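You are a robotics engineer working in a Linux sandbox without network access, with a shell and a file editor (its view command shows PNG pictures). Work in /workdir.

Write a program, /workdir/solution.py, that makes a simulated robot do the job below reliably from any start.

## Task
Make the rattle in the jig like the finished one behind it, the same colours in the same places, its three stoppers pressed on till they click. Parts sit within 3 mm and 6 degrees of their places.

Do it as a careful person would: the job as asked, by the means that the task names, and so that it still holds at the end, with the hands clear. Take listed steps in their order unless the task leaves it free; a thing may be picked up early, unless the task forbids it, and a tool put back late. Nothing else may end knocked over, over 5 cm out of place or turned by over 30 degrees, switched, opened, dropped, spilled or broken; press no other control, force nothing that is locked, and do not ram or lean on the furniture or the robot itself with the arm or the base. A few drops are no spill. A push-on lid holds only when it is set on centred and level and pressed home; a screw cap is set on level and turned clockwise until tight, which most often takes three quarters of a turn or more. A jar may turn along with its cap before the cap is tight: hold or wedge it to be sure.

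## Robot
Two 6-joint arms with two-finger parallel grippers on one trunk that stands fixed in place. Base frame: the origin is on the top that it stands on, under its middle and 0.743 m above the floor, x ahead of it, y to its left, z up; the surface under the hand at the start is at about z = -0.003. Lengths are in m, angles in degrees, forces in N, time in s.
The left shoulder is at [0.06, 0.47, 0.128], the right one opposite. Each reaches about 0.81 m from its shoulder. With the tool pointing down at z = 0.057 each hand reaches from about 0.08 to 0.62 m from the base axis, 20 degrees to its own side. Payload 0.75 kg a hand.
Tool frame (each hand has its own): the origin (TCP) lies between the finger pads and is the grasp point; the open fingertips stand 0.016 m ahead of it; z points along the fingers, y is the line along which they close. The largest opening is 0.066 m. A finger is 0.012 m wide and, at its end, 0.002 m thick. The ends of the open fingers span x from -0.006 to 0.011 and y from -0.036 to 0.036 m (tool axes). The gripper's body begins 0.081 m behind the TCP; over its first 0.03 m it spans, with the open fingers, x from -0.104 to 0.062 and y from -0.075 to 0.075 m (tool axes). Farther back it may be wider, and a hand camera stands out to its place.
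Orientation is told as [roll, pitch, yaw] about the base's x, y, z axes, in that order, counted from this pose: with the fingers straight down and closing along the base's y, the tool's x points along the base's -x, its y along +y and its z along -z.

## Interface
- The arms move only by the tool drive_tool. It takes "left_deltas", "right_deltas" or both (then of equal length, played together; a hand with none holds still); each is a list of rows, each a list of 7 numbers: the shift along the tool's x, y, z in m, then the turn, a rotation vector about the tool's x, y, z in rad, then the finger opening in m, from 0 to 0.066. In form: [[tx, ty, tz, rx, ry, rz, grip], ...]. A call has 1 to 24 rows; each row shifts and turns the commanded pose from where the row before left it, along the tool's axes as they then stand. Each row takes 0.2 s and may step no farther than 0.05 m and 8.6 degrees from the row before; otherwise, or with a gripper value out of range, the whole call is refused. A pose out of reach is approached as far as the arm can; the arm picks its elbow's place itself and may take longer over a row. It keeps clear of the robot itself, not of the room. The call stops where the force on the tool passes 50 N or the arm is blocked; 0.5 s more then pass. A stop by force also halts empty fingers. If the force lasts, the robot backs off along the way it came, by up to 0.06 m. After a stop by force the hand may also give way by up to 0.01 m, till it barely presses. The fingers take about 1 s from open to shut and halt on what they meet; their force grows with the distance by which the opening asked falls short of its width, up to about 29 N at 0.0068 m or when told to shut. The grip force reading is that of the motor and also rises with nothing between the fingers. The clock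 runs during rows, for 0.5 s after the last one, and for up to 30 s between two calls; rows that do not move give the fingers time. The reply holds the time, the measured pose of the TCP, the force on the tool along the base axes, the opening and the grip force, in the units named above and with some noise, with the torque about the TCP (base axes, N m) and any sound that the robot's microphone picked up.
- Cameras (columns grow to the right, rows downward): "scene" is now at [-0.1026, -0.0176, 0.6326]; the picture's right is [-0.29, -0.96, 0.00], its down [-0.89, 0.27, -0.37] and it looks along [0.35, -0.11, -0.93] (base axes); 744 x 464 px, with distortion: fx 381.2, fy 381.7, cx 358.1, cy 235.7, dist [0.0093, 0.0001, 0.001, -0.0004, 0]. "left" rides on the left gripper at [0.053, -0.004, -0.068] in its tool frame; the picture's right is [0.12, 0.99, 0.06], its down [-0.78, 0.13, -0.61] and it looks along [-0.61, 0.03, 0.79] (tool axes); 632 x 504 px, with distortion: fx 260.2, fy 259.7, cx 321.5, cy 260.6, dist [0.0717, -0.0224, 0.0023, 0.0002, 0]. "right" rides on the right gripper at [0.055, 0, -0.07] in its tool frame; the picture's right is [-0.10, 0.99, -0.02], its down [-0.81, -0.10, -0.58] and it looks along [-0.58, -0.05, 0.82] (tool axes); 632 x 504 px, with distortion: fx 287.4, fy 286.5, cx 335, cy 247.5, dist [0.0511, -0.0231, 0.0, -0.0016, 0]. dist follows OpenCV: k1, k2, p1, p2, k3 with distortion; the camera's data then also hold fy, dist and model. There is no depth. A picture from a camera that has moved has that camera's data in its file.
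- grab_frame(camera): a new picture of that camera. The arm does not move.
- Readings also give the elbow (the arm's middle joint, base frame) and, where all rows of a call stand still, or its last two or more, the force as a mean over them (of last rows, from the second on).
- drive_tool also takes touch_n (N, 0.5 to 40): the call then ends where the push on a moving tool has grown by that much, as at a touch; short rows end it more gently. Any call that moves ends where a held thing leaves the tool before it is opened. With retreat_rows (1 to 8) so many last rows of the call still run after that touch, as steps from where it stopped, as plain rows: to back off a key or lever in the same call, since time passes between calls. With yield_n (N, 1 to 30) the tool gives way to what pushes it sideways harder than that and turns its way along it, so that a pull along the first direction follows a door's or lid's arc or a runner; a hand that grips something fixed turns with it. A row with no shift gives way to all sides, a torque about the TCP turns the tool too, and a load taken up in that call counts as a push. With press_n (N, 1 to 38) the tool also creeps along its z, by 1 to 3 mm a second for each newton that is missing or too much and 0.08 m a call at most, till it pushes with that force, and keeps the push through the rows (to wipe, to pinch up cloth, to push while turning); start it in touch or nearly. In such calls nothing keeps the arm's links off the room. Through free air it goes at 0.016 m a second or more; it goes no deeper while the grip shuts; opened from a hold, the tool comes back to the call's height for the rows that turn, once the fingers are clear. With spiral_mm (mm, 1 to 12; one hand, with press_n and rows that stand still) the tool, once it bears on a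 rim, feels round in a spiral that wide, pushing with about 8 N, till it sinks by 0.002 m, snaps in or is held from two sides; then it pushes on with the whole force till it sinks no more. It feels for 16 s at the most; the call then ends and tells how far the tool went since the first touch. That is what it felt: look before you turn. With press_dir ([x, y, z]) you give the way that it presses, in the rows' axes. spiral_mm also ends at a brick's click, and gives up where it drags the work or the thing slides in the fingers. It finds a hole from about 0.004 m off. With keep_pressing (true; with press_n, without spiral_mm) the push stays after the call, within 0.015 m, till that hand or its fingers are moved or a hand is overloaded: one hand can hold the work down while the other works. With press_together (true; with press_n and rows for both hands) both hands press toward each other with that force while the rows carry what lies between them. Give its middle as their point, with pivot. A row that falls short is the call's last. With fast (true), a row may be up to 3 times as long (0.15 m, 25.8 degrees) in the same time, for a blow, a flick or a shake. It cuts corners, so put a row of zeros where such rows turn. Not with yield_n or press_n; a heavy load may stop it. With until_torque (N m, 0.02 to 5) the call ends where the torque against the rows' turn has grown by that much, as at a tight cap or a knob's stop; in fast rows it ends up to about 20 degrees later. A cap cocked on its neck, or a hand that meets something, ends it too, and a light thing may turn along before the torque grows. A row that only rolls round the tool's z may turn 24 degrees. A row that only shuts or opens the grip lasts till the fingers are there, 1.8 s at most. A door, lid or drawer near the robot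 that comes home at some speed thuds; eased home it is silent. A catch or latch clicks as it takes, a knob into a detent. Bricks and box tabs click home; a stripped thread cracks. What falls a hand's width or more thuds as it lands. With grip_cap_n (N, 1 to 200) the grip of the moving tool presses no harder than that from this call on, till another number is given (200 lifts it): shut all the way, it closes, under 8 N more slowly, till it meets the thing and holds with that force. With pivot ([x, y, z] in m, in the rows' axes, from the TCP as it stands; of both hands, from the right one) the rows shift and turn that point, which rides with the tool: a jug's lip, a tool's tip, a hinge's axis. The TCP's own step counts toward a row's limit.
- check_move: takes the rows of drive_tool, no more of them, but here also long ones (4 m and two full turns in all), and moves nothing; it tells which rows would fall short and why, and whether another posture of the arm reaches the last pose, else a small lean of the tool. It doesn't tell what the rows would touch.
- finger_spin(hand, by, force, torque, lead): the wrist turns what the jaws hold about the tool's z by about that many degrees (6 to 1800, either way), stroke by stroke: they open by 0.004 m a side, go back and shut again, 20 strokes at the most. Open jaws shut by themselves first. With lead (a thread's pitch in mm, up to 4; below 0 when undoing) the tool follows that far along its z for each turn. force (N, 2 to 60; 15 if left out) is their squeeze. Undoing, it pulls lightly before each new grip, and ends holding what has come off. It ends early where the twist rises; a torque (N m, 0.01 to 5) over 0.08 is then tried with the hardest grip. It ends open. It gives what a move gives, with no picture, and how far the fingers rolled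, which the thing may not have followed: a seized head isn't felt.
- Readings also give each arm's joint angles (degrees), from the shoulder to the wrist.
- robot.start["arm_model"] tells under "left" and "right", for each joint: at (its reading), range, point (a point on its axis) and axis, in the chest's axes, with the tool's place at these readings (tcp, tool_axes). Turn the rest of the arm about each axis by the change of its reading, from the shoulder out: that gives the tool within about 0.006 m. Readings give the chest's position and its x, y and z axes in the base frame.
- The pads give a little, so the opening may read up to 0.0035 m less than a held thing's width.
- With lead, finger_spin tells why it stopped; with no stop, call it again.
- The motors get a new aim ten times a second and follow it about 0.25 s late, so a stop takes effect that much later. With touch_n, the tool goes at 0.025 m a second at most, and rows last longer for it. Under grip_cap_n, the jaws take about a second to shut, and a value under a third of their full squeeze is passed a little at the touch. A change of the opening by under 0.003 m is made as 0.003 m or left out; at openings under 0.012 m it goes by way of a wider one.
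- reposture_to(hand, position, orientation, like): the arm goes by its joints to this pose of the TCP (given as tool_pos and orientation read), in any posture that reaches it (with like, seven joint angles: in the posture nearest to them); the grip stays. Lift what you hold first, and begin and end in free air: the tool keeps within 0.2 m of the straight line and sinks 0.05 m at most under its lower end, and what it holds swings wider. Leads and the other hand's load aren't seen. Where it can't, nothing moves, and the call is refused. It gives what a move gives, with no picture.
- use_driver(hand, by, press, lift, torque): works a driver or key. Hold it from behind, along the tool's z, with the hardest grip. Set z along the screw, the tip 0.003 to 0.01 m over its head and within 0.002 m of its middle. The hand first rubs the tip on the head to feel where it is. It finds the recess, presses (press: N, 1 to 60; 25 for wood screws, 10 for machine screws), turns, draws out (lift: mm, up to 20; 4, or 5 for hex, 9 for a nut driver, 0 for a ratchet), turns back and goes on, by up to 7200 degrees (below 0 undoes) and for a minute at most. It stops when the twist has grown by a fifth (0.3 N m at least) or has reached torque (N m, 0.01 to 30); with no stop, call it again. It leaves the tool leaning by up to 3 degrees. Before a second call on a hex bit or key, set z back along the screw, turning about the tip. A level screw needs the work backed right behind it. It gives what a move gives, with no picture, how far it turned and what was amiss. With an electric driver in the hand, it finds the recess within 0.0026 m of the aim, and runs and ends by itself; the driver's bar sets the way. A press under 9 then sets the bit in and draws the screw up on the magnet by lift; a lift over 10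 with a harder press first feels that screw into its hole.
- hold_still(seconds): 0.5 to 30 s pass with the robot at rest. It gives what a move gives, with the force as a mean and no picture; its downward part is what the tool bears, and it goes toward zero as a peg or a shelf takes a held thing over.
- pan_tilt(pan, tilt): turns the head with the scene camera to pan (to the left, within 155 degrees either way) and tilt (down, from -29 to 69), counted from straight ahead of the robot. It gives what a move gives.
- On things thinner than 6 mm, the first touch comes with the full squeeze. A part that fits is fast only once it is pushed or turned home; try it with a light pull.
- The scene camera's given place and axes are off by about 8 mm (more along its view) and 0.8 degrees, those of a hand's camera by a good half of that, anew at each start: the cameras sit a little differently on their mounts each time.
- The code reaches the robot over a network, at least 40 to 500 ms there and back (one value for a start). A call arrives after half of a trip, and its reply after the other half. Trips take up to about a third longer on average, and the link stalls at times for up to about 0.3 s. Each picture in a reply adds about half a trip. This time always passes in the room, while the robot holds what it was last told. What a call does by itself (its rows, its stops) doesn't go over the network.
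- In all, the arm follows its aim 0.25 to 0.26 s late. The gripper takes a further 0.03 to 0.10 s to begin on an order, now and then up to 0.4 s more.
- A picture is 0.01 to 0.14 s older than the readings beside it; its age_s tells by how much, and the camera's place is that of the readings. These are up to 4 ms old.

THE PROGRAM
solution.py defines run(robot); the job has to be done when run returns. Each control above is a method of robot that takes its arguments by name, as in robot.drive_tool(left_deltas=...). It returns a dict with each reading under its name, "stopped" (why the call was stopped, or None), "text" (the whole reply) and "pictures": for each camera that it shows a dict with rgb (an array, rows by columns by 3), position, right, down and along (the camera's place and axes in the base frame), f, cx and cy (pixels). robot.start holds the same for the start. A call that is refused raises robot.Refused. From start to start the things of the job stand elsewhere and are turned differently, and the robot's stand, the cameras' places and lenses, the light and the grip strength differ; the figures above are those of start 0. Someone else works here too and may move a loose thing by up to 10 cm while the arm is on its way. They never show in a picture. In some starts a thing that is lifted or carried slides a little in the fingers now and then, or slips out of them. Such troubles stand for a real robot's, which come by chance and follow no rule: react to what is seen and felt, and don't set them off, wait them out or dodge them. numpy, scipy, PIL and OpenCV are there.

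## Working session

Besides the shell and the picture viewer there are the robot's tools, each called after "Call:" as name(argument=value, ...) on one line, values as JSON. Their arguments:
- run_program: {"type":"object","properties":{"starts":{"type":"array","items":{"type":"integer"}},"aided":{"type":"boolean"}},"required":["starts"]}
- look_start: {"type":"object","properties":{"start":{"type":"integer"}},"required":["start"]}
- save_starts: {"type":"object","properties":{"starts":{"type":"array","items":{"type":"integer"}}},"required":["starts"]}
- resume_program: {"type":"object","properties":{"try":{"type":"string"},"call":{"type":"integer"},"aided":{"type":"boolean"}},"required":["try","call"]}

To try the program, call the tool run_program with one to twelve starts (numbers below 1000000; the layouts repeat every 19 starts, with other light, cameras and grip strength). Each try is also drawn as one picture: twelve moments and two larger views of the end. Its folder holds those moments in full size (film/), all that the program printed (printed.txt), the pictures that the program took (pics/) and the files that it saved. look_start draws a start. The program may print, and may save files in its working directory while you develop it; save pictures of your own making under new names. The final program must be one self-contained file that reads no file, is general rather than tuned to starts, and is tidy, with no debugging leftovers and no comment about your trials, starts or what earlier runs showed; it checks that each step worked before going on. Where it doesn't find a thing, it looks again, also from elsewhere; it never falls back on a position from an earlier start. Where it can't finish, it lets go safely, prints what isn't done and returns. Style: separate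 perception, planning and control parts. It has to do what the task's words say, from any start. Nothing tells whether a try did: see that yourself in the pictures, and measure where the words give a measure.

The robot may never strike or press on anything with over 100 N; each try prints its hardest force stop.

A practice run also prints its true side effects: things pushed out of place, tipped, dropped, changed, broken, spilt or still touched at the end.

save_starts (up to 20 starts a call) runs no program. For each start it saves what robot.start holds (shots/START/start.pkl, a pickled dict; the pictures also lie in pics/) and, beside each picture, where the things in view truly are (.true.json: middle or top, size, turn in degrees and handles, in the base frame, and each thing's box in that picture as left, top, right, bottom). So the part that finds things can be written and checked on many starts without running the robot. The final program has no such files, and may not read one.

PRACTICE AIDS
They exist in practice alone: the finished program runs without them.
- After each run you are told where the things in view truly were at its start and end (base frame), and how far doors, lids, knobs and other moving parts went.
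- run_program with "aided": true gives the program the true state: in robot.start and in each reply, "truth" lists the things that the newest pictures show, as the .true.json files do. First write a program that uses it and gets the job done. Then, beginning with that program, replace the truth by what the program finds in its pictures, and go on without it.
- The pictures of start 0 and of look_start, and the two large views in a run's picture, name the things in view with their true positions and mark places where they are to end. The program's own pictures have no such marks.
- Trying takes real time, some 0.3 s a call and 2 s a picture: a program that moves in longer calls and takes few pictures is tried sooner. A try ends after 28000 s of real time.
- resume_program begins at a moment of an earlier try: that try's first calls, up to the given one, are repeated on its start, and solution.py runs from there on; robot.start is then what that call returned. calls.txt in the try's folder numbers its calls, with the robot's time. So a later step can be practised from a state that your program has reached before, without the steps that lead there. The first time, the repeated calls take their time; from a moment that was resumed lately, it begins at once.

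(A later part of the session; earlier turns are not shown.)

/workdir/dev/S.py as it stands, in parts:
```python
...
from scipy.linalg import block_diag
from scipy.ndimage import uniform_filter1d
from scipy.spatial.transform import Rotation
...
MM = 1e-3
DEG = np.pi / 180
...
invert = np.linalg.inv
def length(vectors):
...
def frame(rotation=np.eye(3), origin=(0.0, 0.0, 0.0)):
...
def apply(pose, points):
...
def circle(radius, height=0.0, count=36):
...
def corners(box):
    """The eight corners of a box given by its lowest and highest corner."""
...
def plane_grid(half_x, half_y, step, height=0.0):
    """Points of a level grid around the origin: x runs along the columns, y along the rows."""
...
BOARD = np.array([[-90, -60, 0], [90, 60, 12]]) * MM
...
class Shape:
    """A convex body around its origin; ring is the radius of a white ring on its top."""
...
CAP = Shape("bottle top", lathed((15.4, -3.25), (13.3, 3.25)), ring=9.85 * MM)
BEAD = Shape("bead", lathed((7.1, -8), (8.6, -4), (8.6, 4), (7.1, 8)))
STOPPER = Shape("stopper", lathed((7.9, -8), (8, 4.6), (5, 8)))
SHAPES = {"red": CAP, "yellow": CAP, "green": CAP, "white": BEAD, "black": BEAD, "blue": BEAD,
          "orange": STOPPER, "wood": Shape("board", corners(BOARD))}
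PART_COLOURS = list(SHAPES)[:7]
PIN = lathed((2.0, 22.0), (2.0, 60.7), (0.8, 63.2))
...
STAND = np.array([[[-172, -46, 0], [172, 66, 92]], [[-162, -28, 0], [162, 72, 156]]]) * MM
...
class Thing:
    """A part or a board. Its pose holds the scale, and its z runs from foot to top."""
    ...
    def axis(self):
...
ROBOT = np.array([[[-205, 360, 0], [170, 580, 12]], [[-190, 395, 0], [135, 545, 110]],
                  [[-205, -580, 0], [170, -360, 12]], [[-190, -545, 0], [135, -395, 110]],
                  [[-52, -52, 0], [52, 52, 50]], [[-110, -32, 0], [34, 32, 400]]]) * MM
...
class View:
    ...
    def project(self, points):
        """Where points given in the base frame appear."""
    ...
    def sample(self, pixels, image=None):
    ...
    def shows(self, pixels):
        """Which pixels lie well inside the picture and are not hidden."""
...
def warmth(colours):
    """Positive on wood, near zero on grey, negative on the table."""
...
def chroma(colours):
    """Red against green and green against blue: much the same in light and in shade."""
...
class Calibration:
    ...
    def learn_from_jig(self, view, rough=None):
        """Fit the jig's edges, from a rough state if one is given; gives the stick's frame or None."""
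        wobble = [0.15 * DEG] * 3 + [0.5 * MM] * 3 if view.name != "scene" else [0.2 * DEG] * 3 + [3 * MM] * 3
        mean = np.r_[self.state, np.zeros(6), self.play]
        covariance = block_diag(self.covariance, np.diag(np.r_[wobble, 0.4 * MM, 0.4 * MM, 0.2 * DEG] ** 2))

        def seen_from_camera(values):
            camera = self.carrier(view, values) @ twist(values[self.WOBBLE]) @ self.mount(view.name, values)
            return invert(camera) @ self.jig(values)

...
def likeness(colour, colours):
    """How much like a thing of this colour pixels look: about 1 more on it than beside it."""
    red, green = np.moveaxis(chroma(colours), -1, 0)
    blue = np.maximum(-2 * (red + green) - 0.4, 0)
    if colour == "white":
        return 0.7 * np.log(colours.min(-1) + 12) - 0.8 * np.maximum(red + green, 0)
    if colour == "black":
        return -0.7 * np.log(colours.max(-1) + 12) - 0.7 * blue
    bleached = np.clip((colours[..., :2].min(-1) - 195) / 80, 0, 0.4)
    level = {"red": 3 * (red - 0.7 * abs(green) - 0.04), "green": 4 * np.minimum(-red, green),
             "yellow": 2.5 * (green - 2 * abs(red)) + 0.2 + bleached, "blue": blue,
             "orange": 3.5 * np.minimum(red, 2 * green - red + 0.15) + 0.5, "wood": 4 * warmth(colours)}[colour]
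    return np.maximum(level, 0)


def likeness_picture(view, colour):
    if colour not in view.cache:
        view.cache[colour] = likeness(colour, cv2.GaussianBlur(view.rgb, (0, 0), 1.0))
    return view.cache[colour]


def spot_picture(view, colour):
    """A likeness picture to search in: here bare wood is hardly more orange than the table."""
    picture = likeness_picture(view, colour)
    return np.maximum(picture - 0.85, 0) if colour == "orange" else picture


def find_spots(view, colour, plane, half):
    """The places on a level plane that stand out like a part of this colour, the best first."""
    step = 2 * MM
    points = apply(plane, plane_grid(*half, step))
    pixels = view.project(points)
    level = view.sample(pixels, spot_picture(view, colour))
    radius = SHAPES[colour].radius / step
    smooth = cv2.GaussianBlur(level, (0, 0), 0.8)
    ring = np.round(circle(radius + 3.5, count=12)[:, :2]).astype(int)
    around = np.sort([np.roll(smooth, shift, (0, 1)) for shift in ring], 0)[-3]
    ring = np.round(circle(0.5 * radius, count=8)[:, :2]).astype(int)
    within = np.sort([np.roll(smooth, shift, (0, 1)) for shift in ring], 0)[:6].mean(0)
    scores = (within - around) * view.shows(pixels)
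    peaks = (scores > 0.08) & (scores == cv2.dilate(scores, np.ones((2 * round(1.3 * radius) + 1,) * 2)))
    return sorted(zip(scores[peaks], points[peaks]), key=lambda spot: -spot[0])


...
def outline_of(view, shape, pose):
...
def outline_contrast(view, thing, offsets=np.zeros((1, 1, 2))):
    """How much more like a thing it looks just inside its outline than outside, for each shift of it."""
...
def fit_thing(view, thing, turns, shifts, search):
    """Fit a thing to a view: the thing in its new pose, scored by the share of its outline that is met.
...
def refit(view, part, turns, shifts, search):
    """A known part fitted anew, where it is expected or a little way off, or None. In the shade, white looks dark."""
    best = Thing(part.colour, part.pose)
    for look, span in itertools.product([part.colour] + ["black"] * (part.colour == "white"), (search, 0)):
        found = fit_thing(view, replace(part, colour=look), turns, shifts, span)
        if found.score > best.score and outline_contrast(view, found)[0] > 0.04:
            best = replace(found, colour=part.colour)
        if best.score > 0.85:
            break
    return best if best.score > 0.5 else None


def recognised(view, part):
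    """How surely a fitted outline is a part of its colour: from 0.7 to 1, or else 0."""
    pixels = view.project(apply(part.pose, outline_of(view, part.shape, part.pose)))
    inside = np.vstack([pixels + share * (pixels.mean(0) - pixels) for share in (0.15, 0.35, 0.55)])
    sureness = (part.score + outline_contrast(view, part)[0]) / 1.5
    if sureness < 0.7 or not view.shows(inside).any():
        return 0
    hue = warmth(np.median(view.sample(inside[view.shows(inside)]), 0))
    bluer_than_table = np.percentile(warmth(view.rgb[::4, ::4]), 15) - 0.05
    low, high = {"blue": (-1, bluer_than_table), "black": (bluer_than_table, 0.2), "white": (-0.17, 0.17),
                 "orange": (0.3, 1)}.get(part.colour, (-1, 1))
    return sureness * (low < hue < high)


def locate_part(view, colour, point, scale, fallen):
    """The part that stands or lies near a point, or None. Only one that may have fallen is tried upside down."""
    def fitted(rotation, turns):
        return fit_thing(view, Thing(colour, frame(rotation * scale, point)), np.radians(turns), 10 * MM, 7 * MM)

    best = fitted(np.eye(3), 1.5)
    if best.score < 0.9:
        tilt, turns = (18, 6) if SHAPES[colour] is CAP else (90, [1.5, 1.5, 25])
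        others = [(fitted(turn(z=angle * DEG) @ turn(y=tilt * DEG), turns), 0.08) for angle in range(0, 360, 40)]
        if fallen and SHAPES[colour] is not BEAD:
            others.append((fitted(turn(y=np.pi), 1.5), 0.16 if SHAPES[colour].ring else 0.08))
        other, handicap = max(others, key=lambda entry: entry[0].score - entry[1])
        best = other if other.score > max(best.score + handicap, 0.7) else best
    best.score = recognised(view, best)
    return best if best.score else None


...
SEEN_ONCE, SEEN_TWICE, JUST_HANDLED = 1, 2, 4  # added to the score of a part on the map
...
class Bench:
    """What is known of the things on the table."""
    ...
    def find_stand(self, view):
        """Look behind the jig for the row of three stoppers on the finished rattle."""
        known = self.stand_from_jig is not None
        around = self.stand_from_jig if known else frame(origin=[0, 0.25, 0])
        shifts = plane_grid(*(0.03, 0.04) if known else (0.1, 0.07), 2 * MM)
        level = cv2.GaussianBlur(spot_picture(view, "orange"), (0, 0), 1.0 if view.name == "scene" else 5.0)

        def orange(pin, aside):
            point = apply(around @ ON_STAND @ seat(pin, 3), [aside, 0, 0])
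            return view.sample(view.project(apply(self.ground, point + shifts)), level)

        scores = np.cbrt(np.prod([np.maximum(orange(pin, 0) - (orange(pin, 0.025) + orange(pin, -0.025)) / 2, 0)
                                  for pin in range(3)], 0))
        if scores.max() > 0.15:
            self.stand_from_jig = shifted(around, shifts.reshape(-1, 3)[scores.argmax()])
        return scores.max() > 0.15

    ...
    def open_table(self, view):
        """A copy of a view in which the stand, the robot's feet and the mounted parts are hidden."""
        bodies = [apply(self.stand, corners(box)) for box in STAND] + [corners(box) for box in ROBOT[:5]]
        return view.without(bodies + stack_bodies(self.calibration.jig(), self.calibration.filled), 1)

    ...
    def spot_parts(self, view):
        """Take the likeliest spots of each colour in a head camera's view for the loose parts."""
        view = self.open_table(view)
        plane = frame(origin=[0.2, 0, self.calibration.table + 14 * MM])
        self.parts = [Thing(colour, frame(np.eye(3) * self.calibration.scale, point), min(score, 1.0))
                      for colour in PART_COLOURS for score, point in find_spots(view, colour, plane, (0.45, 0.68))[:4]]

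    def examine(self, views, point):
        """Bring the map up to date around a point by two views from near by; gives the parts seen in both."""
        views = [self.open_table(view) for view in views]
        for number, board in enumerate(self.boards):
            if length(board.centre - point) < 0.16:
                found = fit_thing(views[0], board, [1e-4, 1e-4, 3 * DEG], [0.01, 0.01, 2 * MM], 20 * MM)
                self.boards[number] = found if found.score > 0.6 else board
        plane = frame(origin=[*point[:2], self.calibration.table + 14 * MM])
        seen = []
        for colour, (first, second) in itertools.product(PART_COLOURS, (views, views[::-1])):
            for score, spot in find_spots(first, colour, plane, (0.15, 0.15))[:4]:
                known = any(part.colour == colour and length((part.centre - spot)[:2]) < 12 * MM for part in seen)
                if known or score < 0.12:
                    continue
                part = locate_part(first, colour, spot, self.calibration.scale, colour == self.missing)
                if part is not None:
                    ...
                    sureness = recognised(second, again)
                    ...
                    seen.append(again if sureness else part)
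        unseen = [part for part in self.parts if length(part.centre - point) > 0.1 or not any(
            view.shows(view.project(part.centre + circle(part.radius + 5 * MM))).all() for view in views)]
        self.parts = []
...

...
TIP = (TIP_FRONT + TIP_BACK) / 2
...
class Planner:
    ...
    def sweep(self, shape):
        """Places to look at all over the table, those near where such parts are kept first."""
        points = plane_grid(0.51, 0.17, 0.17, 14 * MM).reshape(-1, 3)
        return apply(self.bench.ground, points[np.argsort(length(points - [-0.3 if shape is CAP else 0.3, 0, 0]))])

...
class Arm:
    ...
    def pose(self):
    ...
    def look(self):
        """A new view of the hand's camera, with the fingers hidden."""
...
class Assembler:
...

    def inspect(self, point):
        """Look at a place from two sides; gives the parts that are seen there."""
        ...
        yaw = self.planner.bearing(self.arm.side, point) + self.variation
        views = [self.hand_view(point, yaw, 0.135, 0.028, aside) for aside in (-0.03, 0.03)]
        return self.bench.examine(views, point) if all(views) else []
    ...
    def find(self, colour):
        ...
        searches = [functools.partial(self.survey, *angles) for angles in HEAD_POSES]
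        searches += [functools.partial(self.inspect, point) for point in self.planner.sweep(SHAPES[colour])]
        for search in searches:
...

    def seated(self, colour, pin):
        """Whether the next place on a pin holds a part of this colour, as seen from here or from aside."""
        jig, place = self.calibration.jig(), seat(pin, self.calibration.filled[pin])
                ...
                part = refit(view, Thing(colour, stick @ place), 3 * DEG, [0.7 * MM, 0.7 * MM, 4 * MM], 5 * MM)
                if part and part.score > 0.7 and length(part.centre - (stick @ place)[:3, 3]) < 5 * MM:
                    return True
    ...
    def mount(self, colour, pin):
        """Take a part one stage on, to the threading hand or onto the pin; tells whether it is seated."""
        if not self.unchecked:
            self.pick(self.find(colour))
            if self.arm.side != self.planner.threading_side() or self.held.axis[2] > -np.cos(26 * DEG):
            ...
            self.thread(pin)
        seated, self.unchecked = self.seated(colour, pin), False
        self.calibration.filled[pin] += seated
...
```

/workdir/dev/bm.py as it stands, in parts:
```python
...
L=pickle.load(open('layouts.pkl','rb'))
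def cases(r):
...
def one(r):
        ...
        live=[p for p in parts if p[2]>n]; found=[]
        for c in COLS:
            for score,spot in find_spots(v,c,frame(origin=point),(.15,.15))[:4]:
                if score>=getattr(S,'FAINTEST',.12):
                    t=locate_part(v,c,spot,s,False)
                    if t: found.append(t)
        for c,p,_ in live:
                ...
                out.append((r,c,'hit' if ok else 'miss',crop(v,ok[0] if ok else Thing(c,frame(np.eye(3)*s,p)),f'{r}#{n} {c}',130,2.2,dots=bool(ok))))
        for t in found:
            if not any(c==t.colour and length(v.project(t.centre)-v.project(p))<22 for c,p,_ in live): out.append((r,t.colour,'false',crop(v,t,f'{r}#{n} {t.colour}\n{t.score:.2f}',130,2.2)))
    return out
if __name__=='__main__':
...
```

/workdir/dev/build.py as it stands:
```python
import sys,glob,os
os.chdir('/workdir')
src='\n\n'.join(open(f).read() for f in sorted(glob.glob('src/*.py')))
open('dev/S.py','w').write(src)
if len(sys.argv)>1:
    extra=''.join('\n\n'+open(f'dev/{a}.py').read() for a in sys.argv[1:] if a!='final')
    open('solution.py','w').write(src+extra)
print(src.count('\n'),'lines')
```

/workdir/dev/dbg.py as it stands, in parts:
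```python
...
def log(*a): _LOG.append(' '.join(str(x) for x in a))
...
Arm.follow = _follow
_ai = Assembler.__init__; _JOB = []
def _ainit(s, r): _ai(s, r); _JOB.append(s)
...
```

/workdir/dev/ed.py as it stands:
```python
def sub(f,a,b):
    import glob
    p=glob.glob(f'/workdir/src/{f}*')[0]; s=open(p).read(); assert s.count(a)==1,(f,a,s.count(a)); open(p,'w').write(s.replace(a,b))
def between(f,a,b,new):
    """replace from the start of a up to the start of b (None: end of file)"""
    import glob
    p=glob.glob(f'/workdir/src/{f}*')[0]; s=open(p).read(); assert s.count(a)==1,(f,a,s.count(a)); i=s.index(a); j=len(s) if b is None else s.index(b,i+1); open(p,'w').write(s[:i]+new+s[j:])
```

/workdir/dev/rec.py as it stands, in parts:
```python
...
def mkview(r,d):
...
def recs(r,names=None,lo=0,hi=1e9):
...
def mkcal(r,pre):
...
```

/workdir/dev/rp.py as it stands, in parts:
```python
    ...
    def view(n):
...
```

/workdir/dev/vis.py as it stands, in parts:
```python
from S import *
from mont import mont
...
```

View /workdir/dev/v.png

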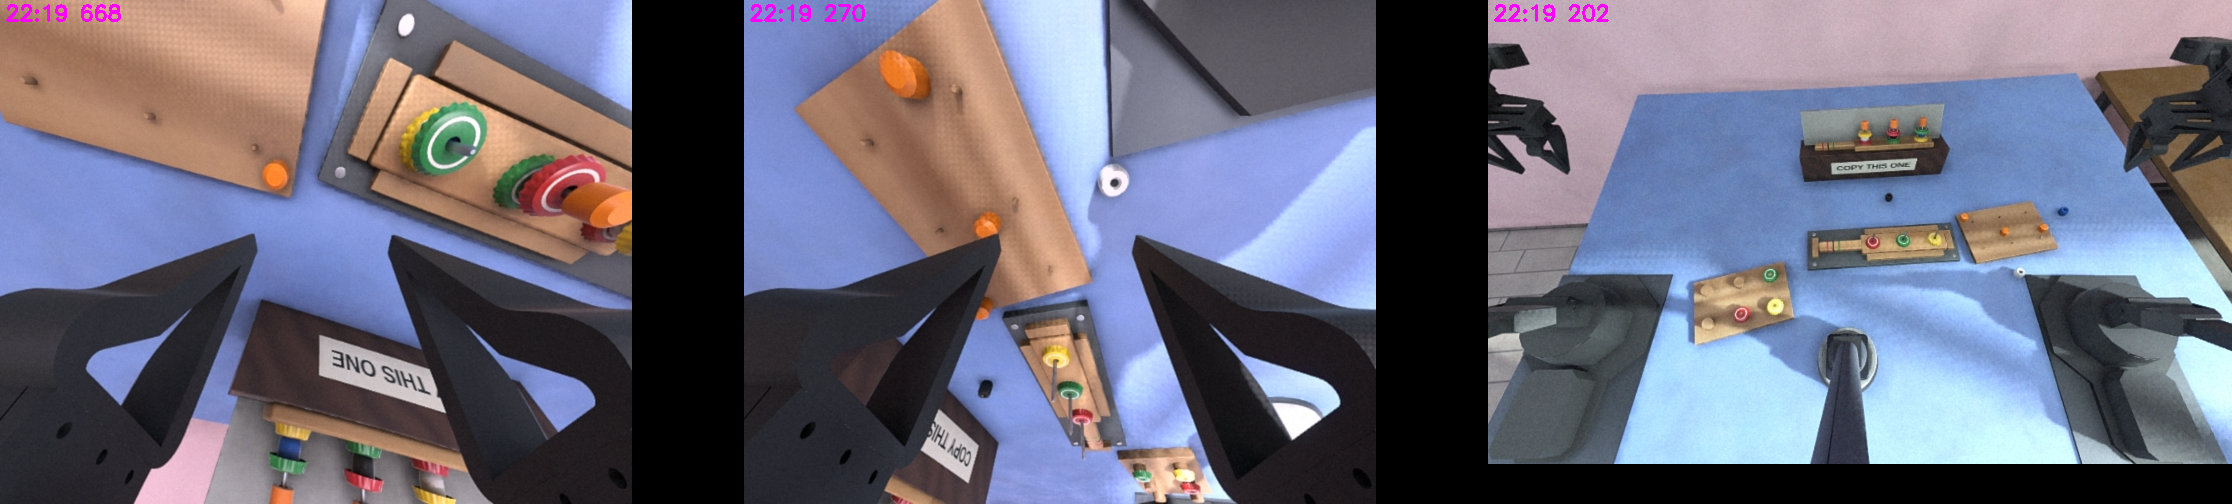

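```bash
cd /workdir/dev && cp -r ../src /tmp/src_022 && python3 - <<'E'
from ed import *
sub('20','''          "orange": STOPPER, "wood": Shape("board", corners(BOARD))}
PART_COLOURS = list(SHAPES)[:7]''','''          "orange": STOPPER, "sunlit orange": STOPPER, "shaded white": BEAD, "wood": Shape("board", corners(BOARD))}
LOOKS = list(SHAPES)[:8]  # how loose parts may look; the last word is the colour''')
sub('34','''    if colour == "black":
''','''    if colour in ("black", "shaded white"):
''')
between('34','    bleached = np.clip','def likeness_picture','''    if colour == "sunlit orange":
        return 1.3 * (colours[..., 0] / 255) ** 4 + 0.7 * likeness("orange", colours)
    bleached = np.clip((colours[..., :2].min(-1) - 195) / 80, 0, 0.4)
    level = {"red": 3 * (red - 0.7 * abs(green) - 0.04), "green": 4 * np.minimum(-red, green),
             "yellow": 2.5 * (green - 2 * abs(red)) + 0.2 + bleached, "blue": blue,
             "orange": 4 * np.minimum(red, 2 * green - red + 0.15) - 0.4, "wood": 4 * warmth(colours)}[colour]
    return np.maximum(level, 0)


''')
between('34','def spot_picture','def find_spots','')
sub('34','spot_picture(view, colour))','likeness_picture(view, colour))')
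sub('36','spot_picture(view, "orange")','likeness_picture(view, "orange")')
between('34','    radius = SHAPES[colour].radius / step','    peaks = (scores','''    radius = SHAPES[colour].radius / step
    smooth = cv2.GaussianBlur(level, (0, 0), 0.8)
    within, around = (np.sort([shift_image(smooth, offset[:2], order=0, mode="nearest") for offset in circle(ring, count=12)], 0)
                      for ring in (0.5 * radius, radius + 3.5))
    scores = (within[:9].mean(0) - around[7:11].mean(0)) * view.shows(pixels)
''')
sub('10','from scipy.ndimage import uniform_filter1d','from scipy.ndimage import shift as shift_image, uniform_filter1d')
sub('34','''or None. In the shade, white looks dark."""''','''or None."""''')
sub('34','''itertools.product([part.colour] + ["black"] * (part.colour == "white"), (search, 0)):''','''itertools.product([look for look in SHAPES if look.endswith(part.colour)], (search, 0)):''')
between('34','def recognised(','def locate_part(','''def recognised(view, part):
    """How surely a fitted outline is a part of its colour: from 0.7 to 1, or else 0. Most parts stand upright."""
    pixels = view.project(apply(part.pose, outline_of(view, part.shape, part.pose)))
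    inside = np.vstack([pixels + share * (pixels.mean(0) - pixels) for share in (0.15, 0.35, 0.55)])
    sureness = (part.score + outline_contrast(view, part)[0]) / 1.5 - 0.07 * (abs(part.axis[2]) < 0.98)
    if sureness < 0.7 or not view.shows(inside).any():
        return 0
    colours = view.sample(inside[view.shows(inside)])
    hue, redness = np.median(warmth(colours)), np.percentile(chroma(colours)[:, 0], 85)
    bluer_than_table = hue < np.percentile(warmth(view.rgb[::4, ::4]), 15) - 0.05
    return sureness * {"blue": bluer_than_table, "black": hue < 0.2 and not bluer_than_table, "white": abs(hue) < 0.14,
                       "orange": hue > 0.3, "sunlit orange": hue > 0.16 and redness > 0.07}.get(part.colour, True)


''')
sub('36','''        self.parts = [Thing(colour, frame(np.eye(3) * self.calibration.scale, point), min(score, 1.0))
                      for colour in PART_COLOURS for score, point in find_spots(view, colour, plane, (0.45, 0.68))[:4]]''',
'''        self.parts = [Thing(colour, frame(np.eye(3) * self.calibration.scale, point), min(score, 1.0))
                      for colour in LOOKS[:7] for score, point in find_spots(view, colour, plane, (0.45, 0.68))[:4]]''')
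between('36','        for colour, (first, second) in itertools.product(PART_COLOURS','        unseen = [part','''        for look, (first, second) in itertools.product(LOOKS, (views, views[::-1])):
            colour = look.split()[-1]
            for score, spot in find_spots(first, look, plane, (0.15, 0.15))[:4]:
                known = any(part.score > SEEN_TWICE + 0.88 and length((part.centre - spot)[:2]) < 12 * MM for part in seen)
                if known or score < 0.12:
                    continue
                part = locate_part(first, look, spot, self.calibration.scale, colour == self.missing)
                if part is not None:
                    again = fit_thing(second, part, np.radians([1.5, 1.5, 10]), 0.7 * MM, 12 * MM)
                    sureness = recognised(second, again)
                    again.score, part.score = SEEN_TWICE + (part.score + sureness) / 2, SEEN_ONCE + part.score
                    seen.append(replace(again if sureness else part, colour=colour))
''')
sub('34','''    best.score = recognised(view, best)
''','''    best.score = recognised(view, best) * (abs(best.centre - point)[2] < 25 * MM)
''')
E
python3 build.py; grep -n PART_COL ../src/*; sed -i 's/^from S import \*/from S import *\nPART_COLOURS=LOOKS[:7]/' vis.py
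python3 - <<'E'
s=open('bm.py').read()
s=s.replace("""        for c in COLS:
            for score""","""        for c in [k for k in LOOKS if k.split()[-1] in COLS]:
            for score""").replace("if t: found.append(t)","if t: t.look=c; t.colour=c.split()[-1]; found.append(t)").replace("{r}#{n} {t.colour}\\n{t.score:.2f}","{r}#{n}\\n{t.look} {t.score:.2f}")
s=s.replace("        for t in found:\n            if not","        for t in found:\n            if t.score<.92 and not")
open('bm.py','w').write(s)
E
export OMP_NUM_THREADS=1 OPENBLAS_NUM_THREADS=1; python3 bm.py 22,20:0,20:13,20:16,20:7 miss,false white,black,blue,orange
```

```text
1739 lines
white 25/0/1 | black 29/2/3 | blue 25/2/0 | orange 153/7/62
```

View /workdir/dev/v.png

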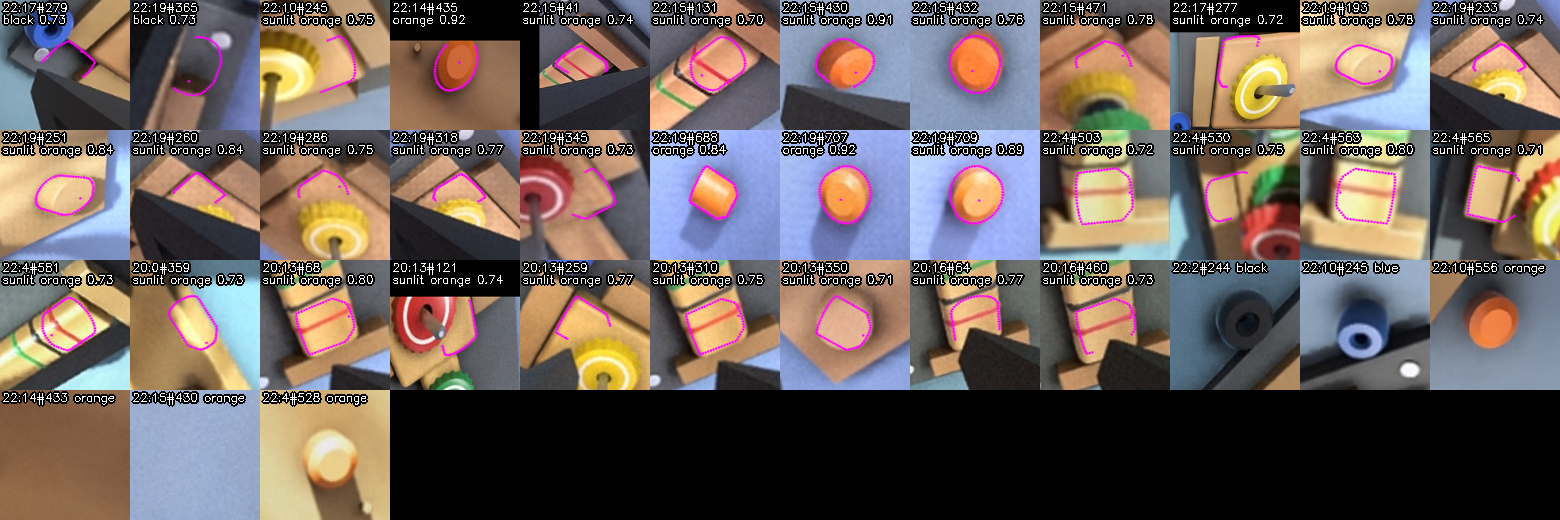

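```bash
cd /workdir/dev && cat > t32.py <<'E'
from bm import *
def stats(v,t):
    px=v.project(apply(t.pose,outline_of(v,t.shape,t.pose))); ins=np.vstack([px+k*(px.mean(0)-px) for k in (.15,.35,.55)]); c=v.sample(ins[v.shows(ins)])
    return c
for r,n,col in (('22:2',244,'black'),('22:2',248,'black'),('22:10',245,'blue'),('20:7',232,'blue'),('22:10',556,'orange'),('22:4',528,'sunlit orange')):
    s,G,parts,V=cases(r); v=mkview(r,V[n]); 
    ray=v.pose[:3,:3]@[0,-.45,1]; point=v.pose[:3,3]+ray*(G[2,3]+.014-v.pose[2,3])/ray[2]
    p=min((p[1] for p in parts if p[0]==col.split()[-1] and p[2]>n),key=lambda p:length(p-point))
    sp=find_spots(v,col,frame(origin=point),(.15,.15)); k=[(i,round(float(a),2)) for i,(a,q) in enumerate(sp) if length(v.project(q)-v.project(p))<18]
    t=fit_thing(v,Thing(col,frame(np.eye(3)*s,sp[k[0][0]][1] if k else p)),1.5*DEG,.01,.007); c=stats(v,t)
    print(r,n,col,k,round(t.score,2),outline_contrast(v,t).round(2),'hue',np.median(warmth(c)).round(2),np.percentile(warmth(v.rgb[::4,::4]),[15,30]).round(2),np.median(c,0),((t.centre-p)*1e3).round())
T=[];F=[]
for r in ('22:4','22:19','20:13','20:0'):
    s,G,parts,V=cases(r)
    for n in list(V)[::1 if r=='22:4' else 2]:
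        v=mkview(r,V[n]); ray=v.pose[:3,:3]@[0,-.45,1]; point=v.pose[:3,3]+ray*(G[2,3]+.014-v.pose[2,3])/ray[2]
        for a,q in find_spots(v,'sunlit orange',frame(origin=point),(.15,.15))[:4]:
            t=locate_part(v,'sunlit orange',q,s,False)
            if t:
                c=stats(v,t); true=any(p[0]=='orange' and length(v.project(t.centre)-v.project(p[1]))<18 for p in parts)
                if r=='22:4' or not true: (T if true else F).append((t.score,np.median(c[:,0]),np.percentile(likeness('orange',c),95),np.median(warmth(c)),abs(t.axis[2])))
np.set_printoptions(precision=2,suppress=True)
print(np.percentile(T,[0,10,50,100],0)); F=np.array(F); F=F[F[:,3]<.45]; print(len(F)); print(np.percentile(F,[0,50,75,90,100],0)); print(F[F[:,1]>230])
E
python3 t32.py
```

```text
22:2 244 black [(0, 0.37)] 0.77 [0.22] hue -0.04 [-0.22 -0.21] [40.134766 41.378906 44.873047] [-3.  1.  0.]
22:2 248 black [(1, 0.26)] 0.45 [0.25] hue -0.14 [-0.23 -0.21] [26.02539  33.29492  41.114258] [2. 1. 3.]
22:10 245 blue [(0, 0.24)] 0.62 [0.24] hue -0.37 [-0.14 -0.13] [33.106934 51.464355 85.87744 ] [ 3. -3. -6.]
20:7 232 blue [(0, 0.36)] 0.75 [0.28] hue -0.33 [-0.09 -0.08] [ 57.90332  84.7168  131.42578] [-1. -2.  2.]
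22:10 556 orange [(0, 0.7)] 0.55 [0.5] hue 0.51 [-0.12 -0.12] [227.86816 122.73828  67.66699] [  1.   3. -11.]
22:4 528 sunlit orange [(0, 0.27)] 0.77 [0.42] hue 0.21 [-0.14 -0.12] [234.82617 212.67188 150.82764] [ -0.   4. -10.]
[[  0.71 117.58   0.05   0.18   0.  ]
 [  0.77 164.38   0.24   0.21   1.  ]
 [  0.83 234.17   0.77   0.25   1.  ]
 [  1.   254.91   1.06   0.68   1.  ]]
23
[[  0.7  196.24   0.     0.18   0.  ]
 [  0.74 234.81   0.15   0.25   0.01]
 [  0.83 243.93   0.22   0.26   0.02]
 [  0.85 250.79   0.43   0.32   0.81]
 [  0.89 254.     0.77   0.35   1.  ]]
[[  0.85 254.     0.02   0.23   1.  ]
 [  0.8  245.     0.23   0.21   0.01]
 [  0.7  242.21   0.21   0.18   0.02]
 [  0.71 230.18   0.26   0.25   0.  ]
 [  0.73 241.12   0.4    0.23   0.01]
 [  0.73 234.81   0.15   0.25   0.  ]
 [  0.74 244.56   0.13   0.24   0.01]
 [  0.84 238.53   0.     0.22   1.  ]
 [  0.71 233.04   0.15   0.26   0.  ]
 [  0.82 251.07   0.74   0.35   0.03]
 [  0.89 253.11   0.77   0.35   1.  ]
 [  0.77 243.29   0.07   0.34   0.  ]
 [  0.71 242.68   0.06   0.26   0.  ]
 [  0.73 249.64   0.     0.25   0.01]]
```

```bash
cd /workdir/dev && python3 - <<'E'
from ed import *
sub('34','from 0.7 to 1, or else 0.','from 0.6 to 1, or else 0.')
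sub('34','- 0.07 * (abs(part.axis[2]) < 0.98)','- 0.16 * (abs(part.axis[2]) < 0.98)')
sub('34','if sureness < 0.7 or','if sureness < 0.6 or')
sub('34','''hue, redness = np.median(warmth(colours)), np.percentile(chroma(colours)[:, 0], 85)''','''hue, shaded_side = np.median(warmth(colours)), np.percentile(likeness("orange", colours), 95)''')
sub('34','redness > 0.07','shaded_side > 0.25')
sub('34','    if best.score < 0.9:\n','    if best.score < 0.9 and (fallen or colour != "sunlit orange"):\n')
E
python3 build.py; export OMP_NUM_THREADS=1 OPENBLAS_NUM_THREADS=1; sed -i 's/t.score<.92/t.score<.88/' bm.py; python3 bm.py 22,20:0,20:13,20:16,20:7 miss,false
```

```text
1739 lines
red 84/0/0 | yellow 96/1/11 | green 90/1/1 | white 25/0/1 | black 30/1/8 | blue 26/1/0 | orange 152/8/14
```

View /workdir/dev/v.png

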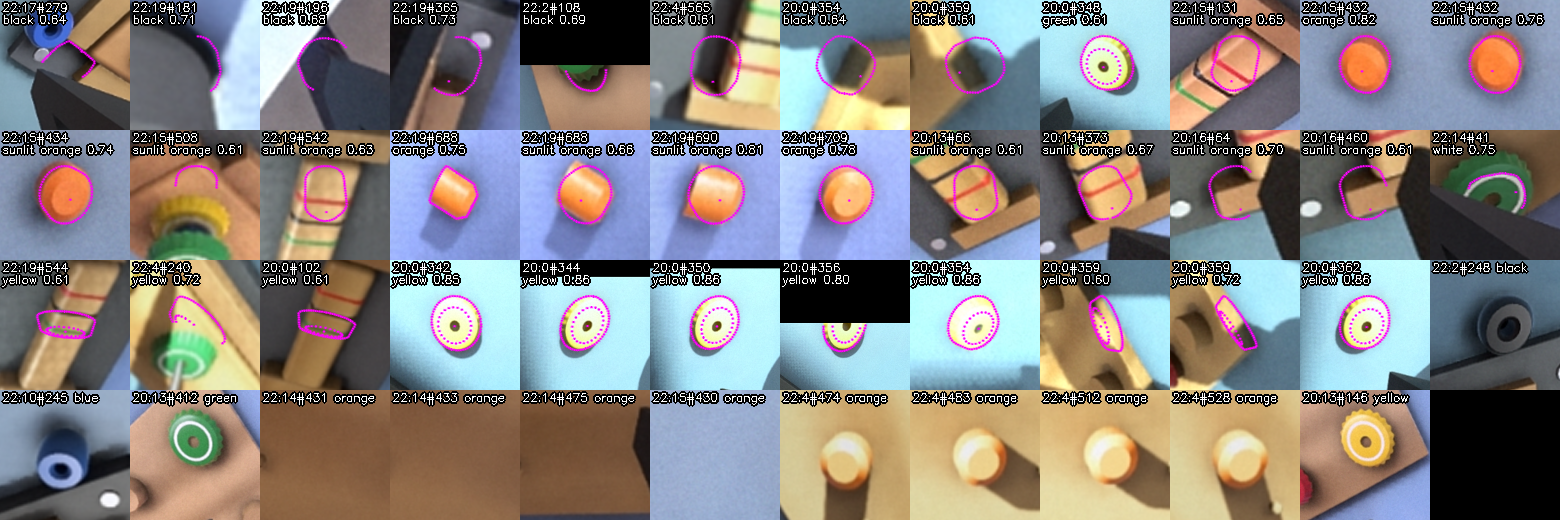

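```bash
cd /workdir/dev && python3 - <<'E'
from ed import *
sub('34','"orange": 4 * np.minimum(red, 2 * green - red + 0.15) - 0.4,','"orange": 3.5 * np.minimum(red, 2 * green - red + 0.15) + 0.5,')
sub('34','0.7 * likeness("orange", colours)','0.8 * beyond_wood(likeness("orange", colours))')
sub('34','np.percentile(likeness("orange", colours), 95)','beyond_wood(np.percentile(likeness("orange", colours), 95))')
sub('34','shaded_side > 0.25','shaded_side > 0.2')
sub('34','def likeness_picture','''def beyond_wood(level):
    """What is left of a likeness to orange when that of bare wood is taken off."""
    return np.maximum(level - 0.85, 0)


def likeness_picture''')
sub('34','smooth = cv2.GaussianBlur(level, (0, 0), 0.8)','smooth = cv2.GaussianBlur(beyond_wood(level) if colour == "orange" else level, (0, 0), 0.8)')
sub('36','likeness_picture(view, "orange")','beyond_wood(likeness_picture(view, "orange"))')
between('34','    sureness = (part.score','    colours = view.sample(inside','''    sureness = (part.score + outline_contrast(view, part)[0]) / 1.5
    needed = 0.77 if abs(part.axis[2]) < 0.98 else 0.62 if part.shape is BEAD else 0.7
    if sureness < needed or view.shows(inside).mean() < 0.6:
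        return 0
''')
sub('34','from 0.6 to 1, or else 0. Most parts stand upright.','up to 1, or 0 if too doubtful.')
sub('34','    if best.score < 0.9 and (fallen or colour != "sunlit orange"):\n','    if best.score < 0.9:\n')
sub('36','''                known = any(part.score > SEEN_TWICE + 0.88 and length((part.centre - spot)[:2]) < 12 * MM for part in seen)
                if known or score < 0.12:''','''                known = [part.score for part in seen if part.colour == colour and length((part.centre - spot)[:2]) < 12 * MM]
                if max(known, default=0) > SEEN_TWICE + 0.88 * (look == colour) or score < 0.12:''')
sub('36','''        bodies = [apply(self.stand, corners(box)) for box in STAND] + [corners(box) for box in ROBOT[:5]]''','''        feet = ROBOT[:5] + np.array([[1, 1, 0], [-1, -1, 0]]) * 9 * MM
        bodies = [apply(self.stand, corners(box)) for box in STAND] + [corners(box) for box in feet]''')
E
python3 build.py; export OMP_NUM_THREADS=1 OPENBLAS_NUM_THREADS=1; python3 bm.py 22,20:0,20:13,20:16,20:7 false white,black,orange
cat > t33.py <<'E'
# ranks of the true parts among the head camera's spots in the first survey
from bm import *
def survey_view(r,k=0):
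    e=[e for e in recs(r,('learn_from_jig',)) if 'survey' in e['ctx']][k]; c=mkcal(r,e['pre']); v=e['args'][0]; c.learn_from_jig(v); b=Bench(c)
    lay=L[int(r.split(':')[1])%19]; b.stand_from_jig=frame(origin=[0,.23,0]); return v,b
for r in sys.argv[1:]:
    s,G,parts,V=cases(r); v,b=survey_view(r); b.spot_parts(v); out=[]
    for c,p,_ in parts:
        ps=[q for q in b.parts if q.colour==c]; k=[i for i,q in enumerate(ps) if length((q.centre-p)[:2])<0.02]
        if not k or k[0]>={'orange':3}.get(c,1+(SHAPES[c] is CAP)): out.append(c+(str(k[0]) if k else '-'))
    print(r,*out,'w',[round(q.score,2).item() for q in b.parts if q.colour=='white'],end=' | ')
E
python3 t33.py 22:{4,10,14,15,17,18,19,2} 20:{0,13,16,7,5}
```

```text
1746 lines
white 25/0/0 | black 30/1/3 | orange 151/9/14
22:4 white2 w [0.30000001192092896, 0.23999999463558197, 0.2199999988079071, 0.15000000596046448] | 22:10 black- blue- orange- w [0.4099999964237213, 0.1599999964237213, 0.11999999731779099, 0.10999999940395355] | 22:14 w [0.4000000059604645, 0.12999999523162842, 0.11999999731779099, 0.10999999940395355] | 22:15 orange3 w [0.2199999988079071, 0.20999999344348907, 0.17000000178813934, 0.11999999731779099] | 22:17 white- w [0.28999999165534973, 0.15000000596046448, 0.10999999940395355, 0.10999999940395355] | 22:18 w [0.3499999940395355, 0.23000000417232513, 0.10999999940395355, 0.10999999940395355] | 22:19 white- w [0.18000000715255737, 0.14000000059604645, 0.14000000059604645, 0.11999999731779099] | 22:2 blue- w [0.6100000143051147, 0.15000000596046448, 0.11999999731779099, 0.10999999940395355] | 20:0 white1 w [0.28999999165534973, 0.17000000178813934, 0.17000000178813934, 0.15000000596046448] | 20:13 w [0.3100000023841858, 0.1599999964237213, 0.12999999523162842, 0.11999999731779099] | 20:16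 black1 w [0.3400000035762787, 0.2199999988079071, 0.12999999523162842, 0.11999999731779099] | 20:7 w [0.3700000047683716, 0.20000000298023224, 0.12999999523162842, 0.10000000149011612] | 20:5 w [0.30000001192092896, 0.14000000059604645, 0.10999999940395355, 0.10999999940395355] | 
```

View /workdir/dev/v.png

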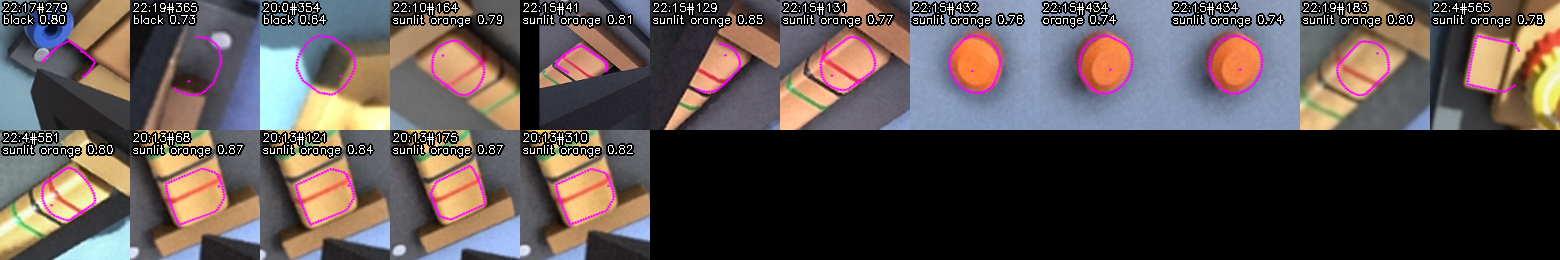

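```bash
cd /workdir/dev && python3 - <<'E'
from ed import *
sub('34','    if best.score < 0.9:\n','    if best.score < 0.9 and colour != "sunlit orange":  # lying, that would pass for a piece of wood\n')
sub('60','''    def inspect(self, point):''','''    def inspect(self, point, height=0.135):''')
sub('60','yaw, 0.135, 0.028, aside)','yaw, height, height / 5, aside)')
sub('60','functools.partial(self.inspect, point) for','functools.partial(self.inspect, point, 0.18) for')
sub('40','plane_grid(0.51, 0.17, 0.17, 14 * MM)','plane_grid(0.52, 0.26, 0.13, 14 * MM)')
sub('60','''    def seated(self, colour, pin):
        """Whether the next place on a pin holds a part of this colour, as seen from here or from aside."""''','''    def seated(self, colour, pin, needed):
        """Whether a part of this colour shows so much of its outline in the next place on a pin."""''')
sub('60','part.score > 0.7 and length','part.score > needed and length')
sub('60','''        if not self.unchecked:
''','''        doubtful = self.unchecked
        if not doubtful:
''')
sub('60','self.seated(colour, pin), False','self.seated(colour, pin, 0.7 if doubtful else 0.5), False')
E
python3 - <<'E'
s=open('/workdir/dev/dbg.py').read()
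s=s.replace("_ai = Assembler.__init__","""_st = Assembler.straddle
def _straddle(s, part, grasp):
    r = _st(s, part, grasp); log('      straddled', r.colour, (apply(invert(s.arm.pose), r.centre) - TIP) * 1e3, 'ax', r.axis @ s.arm.pose[:3, :3] * 57.3); return r
Assembler.straddle = _straddle
_ai = Assembler.__init__""")
open('/workdir/dev/dbg.py','w').write(s)
E
cd ..
python3 dev/build.py dbg
```

```text
1747 lines
```

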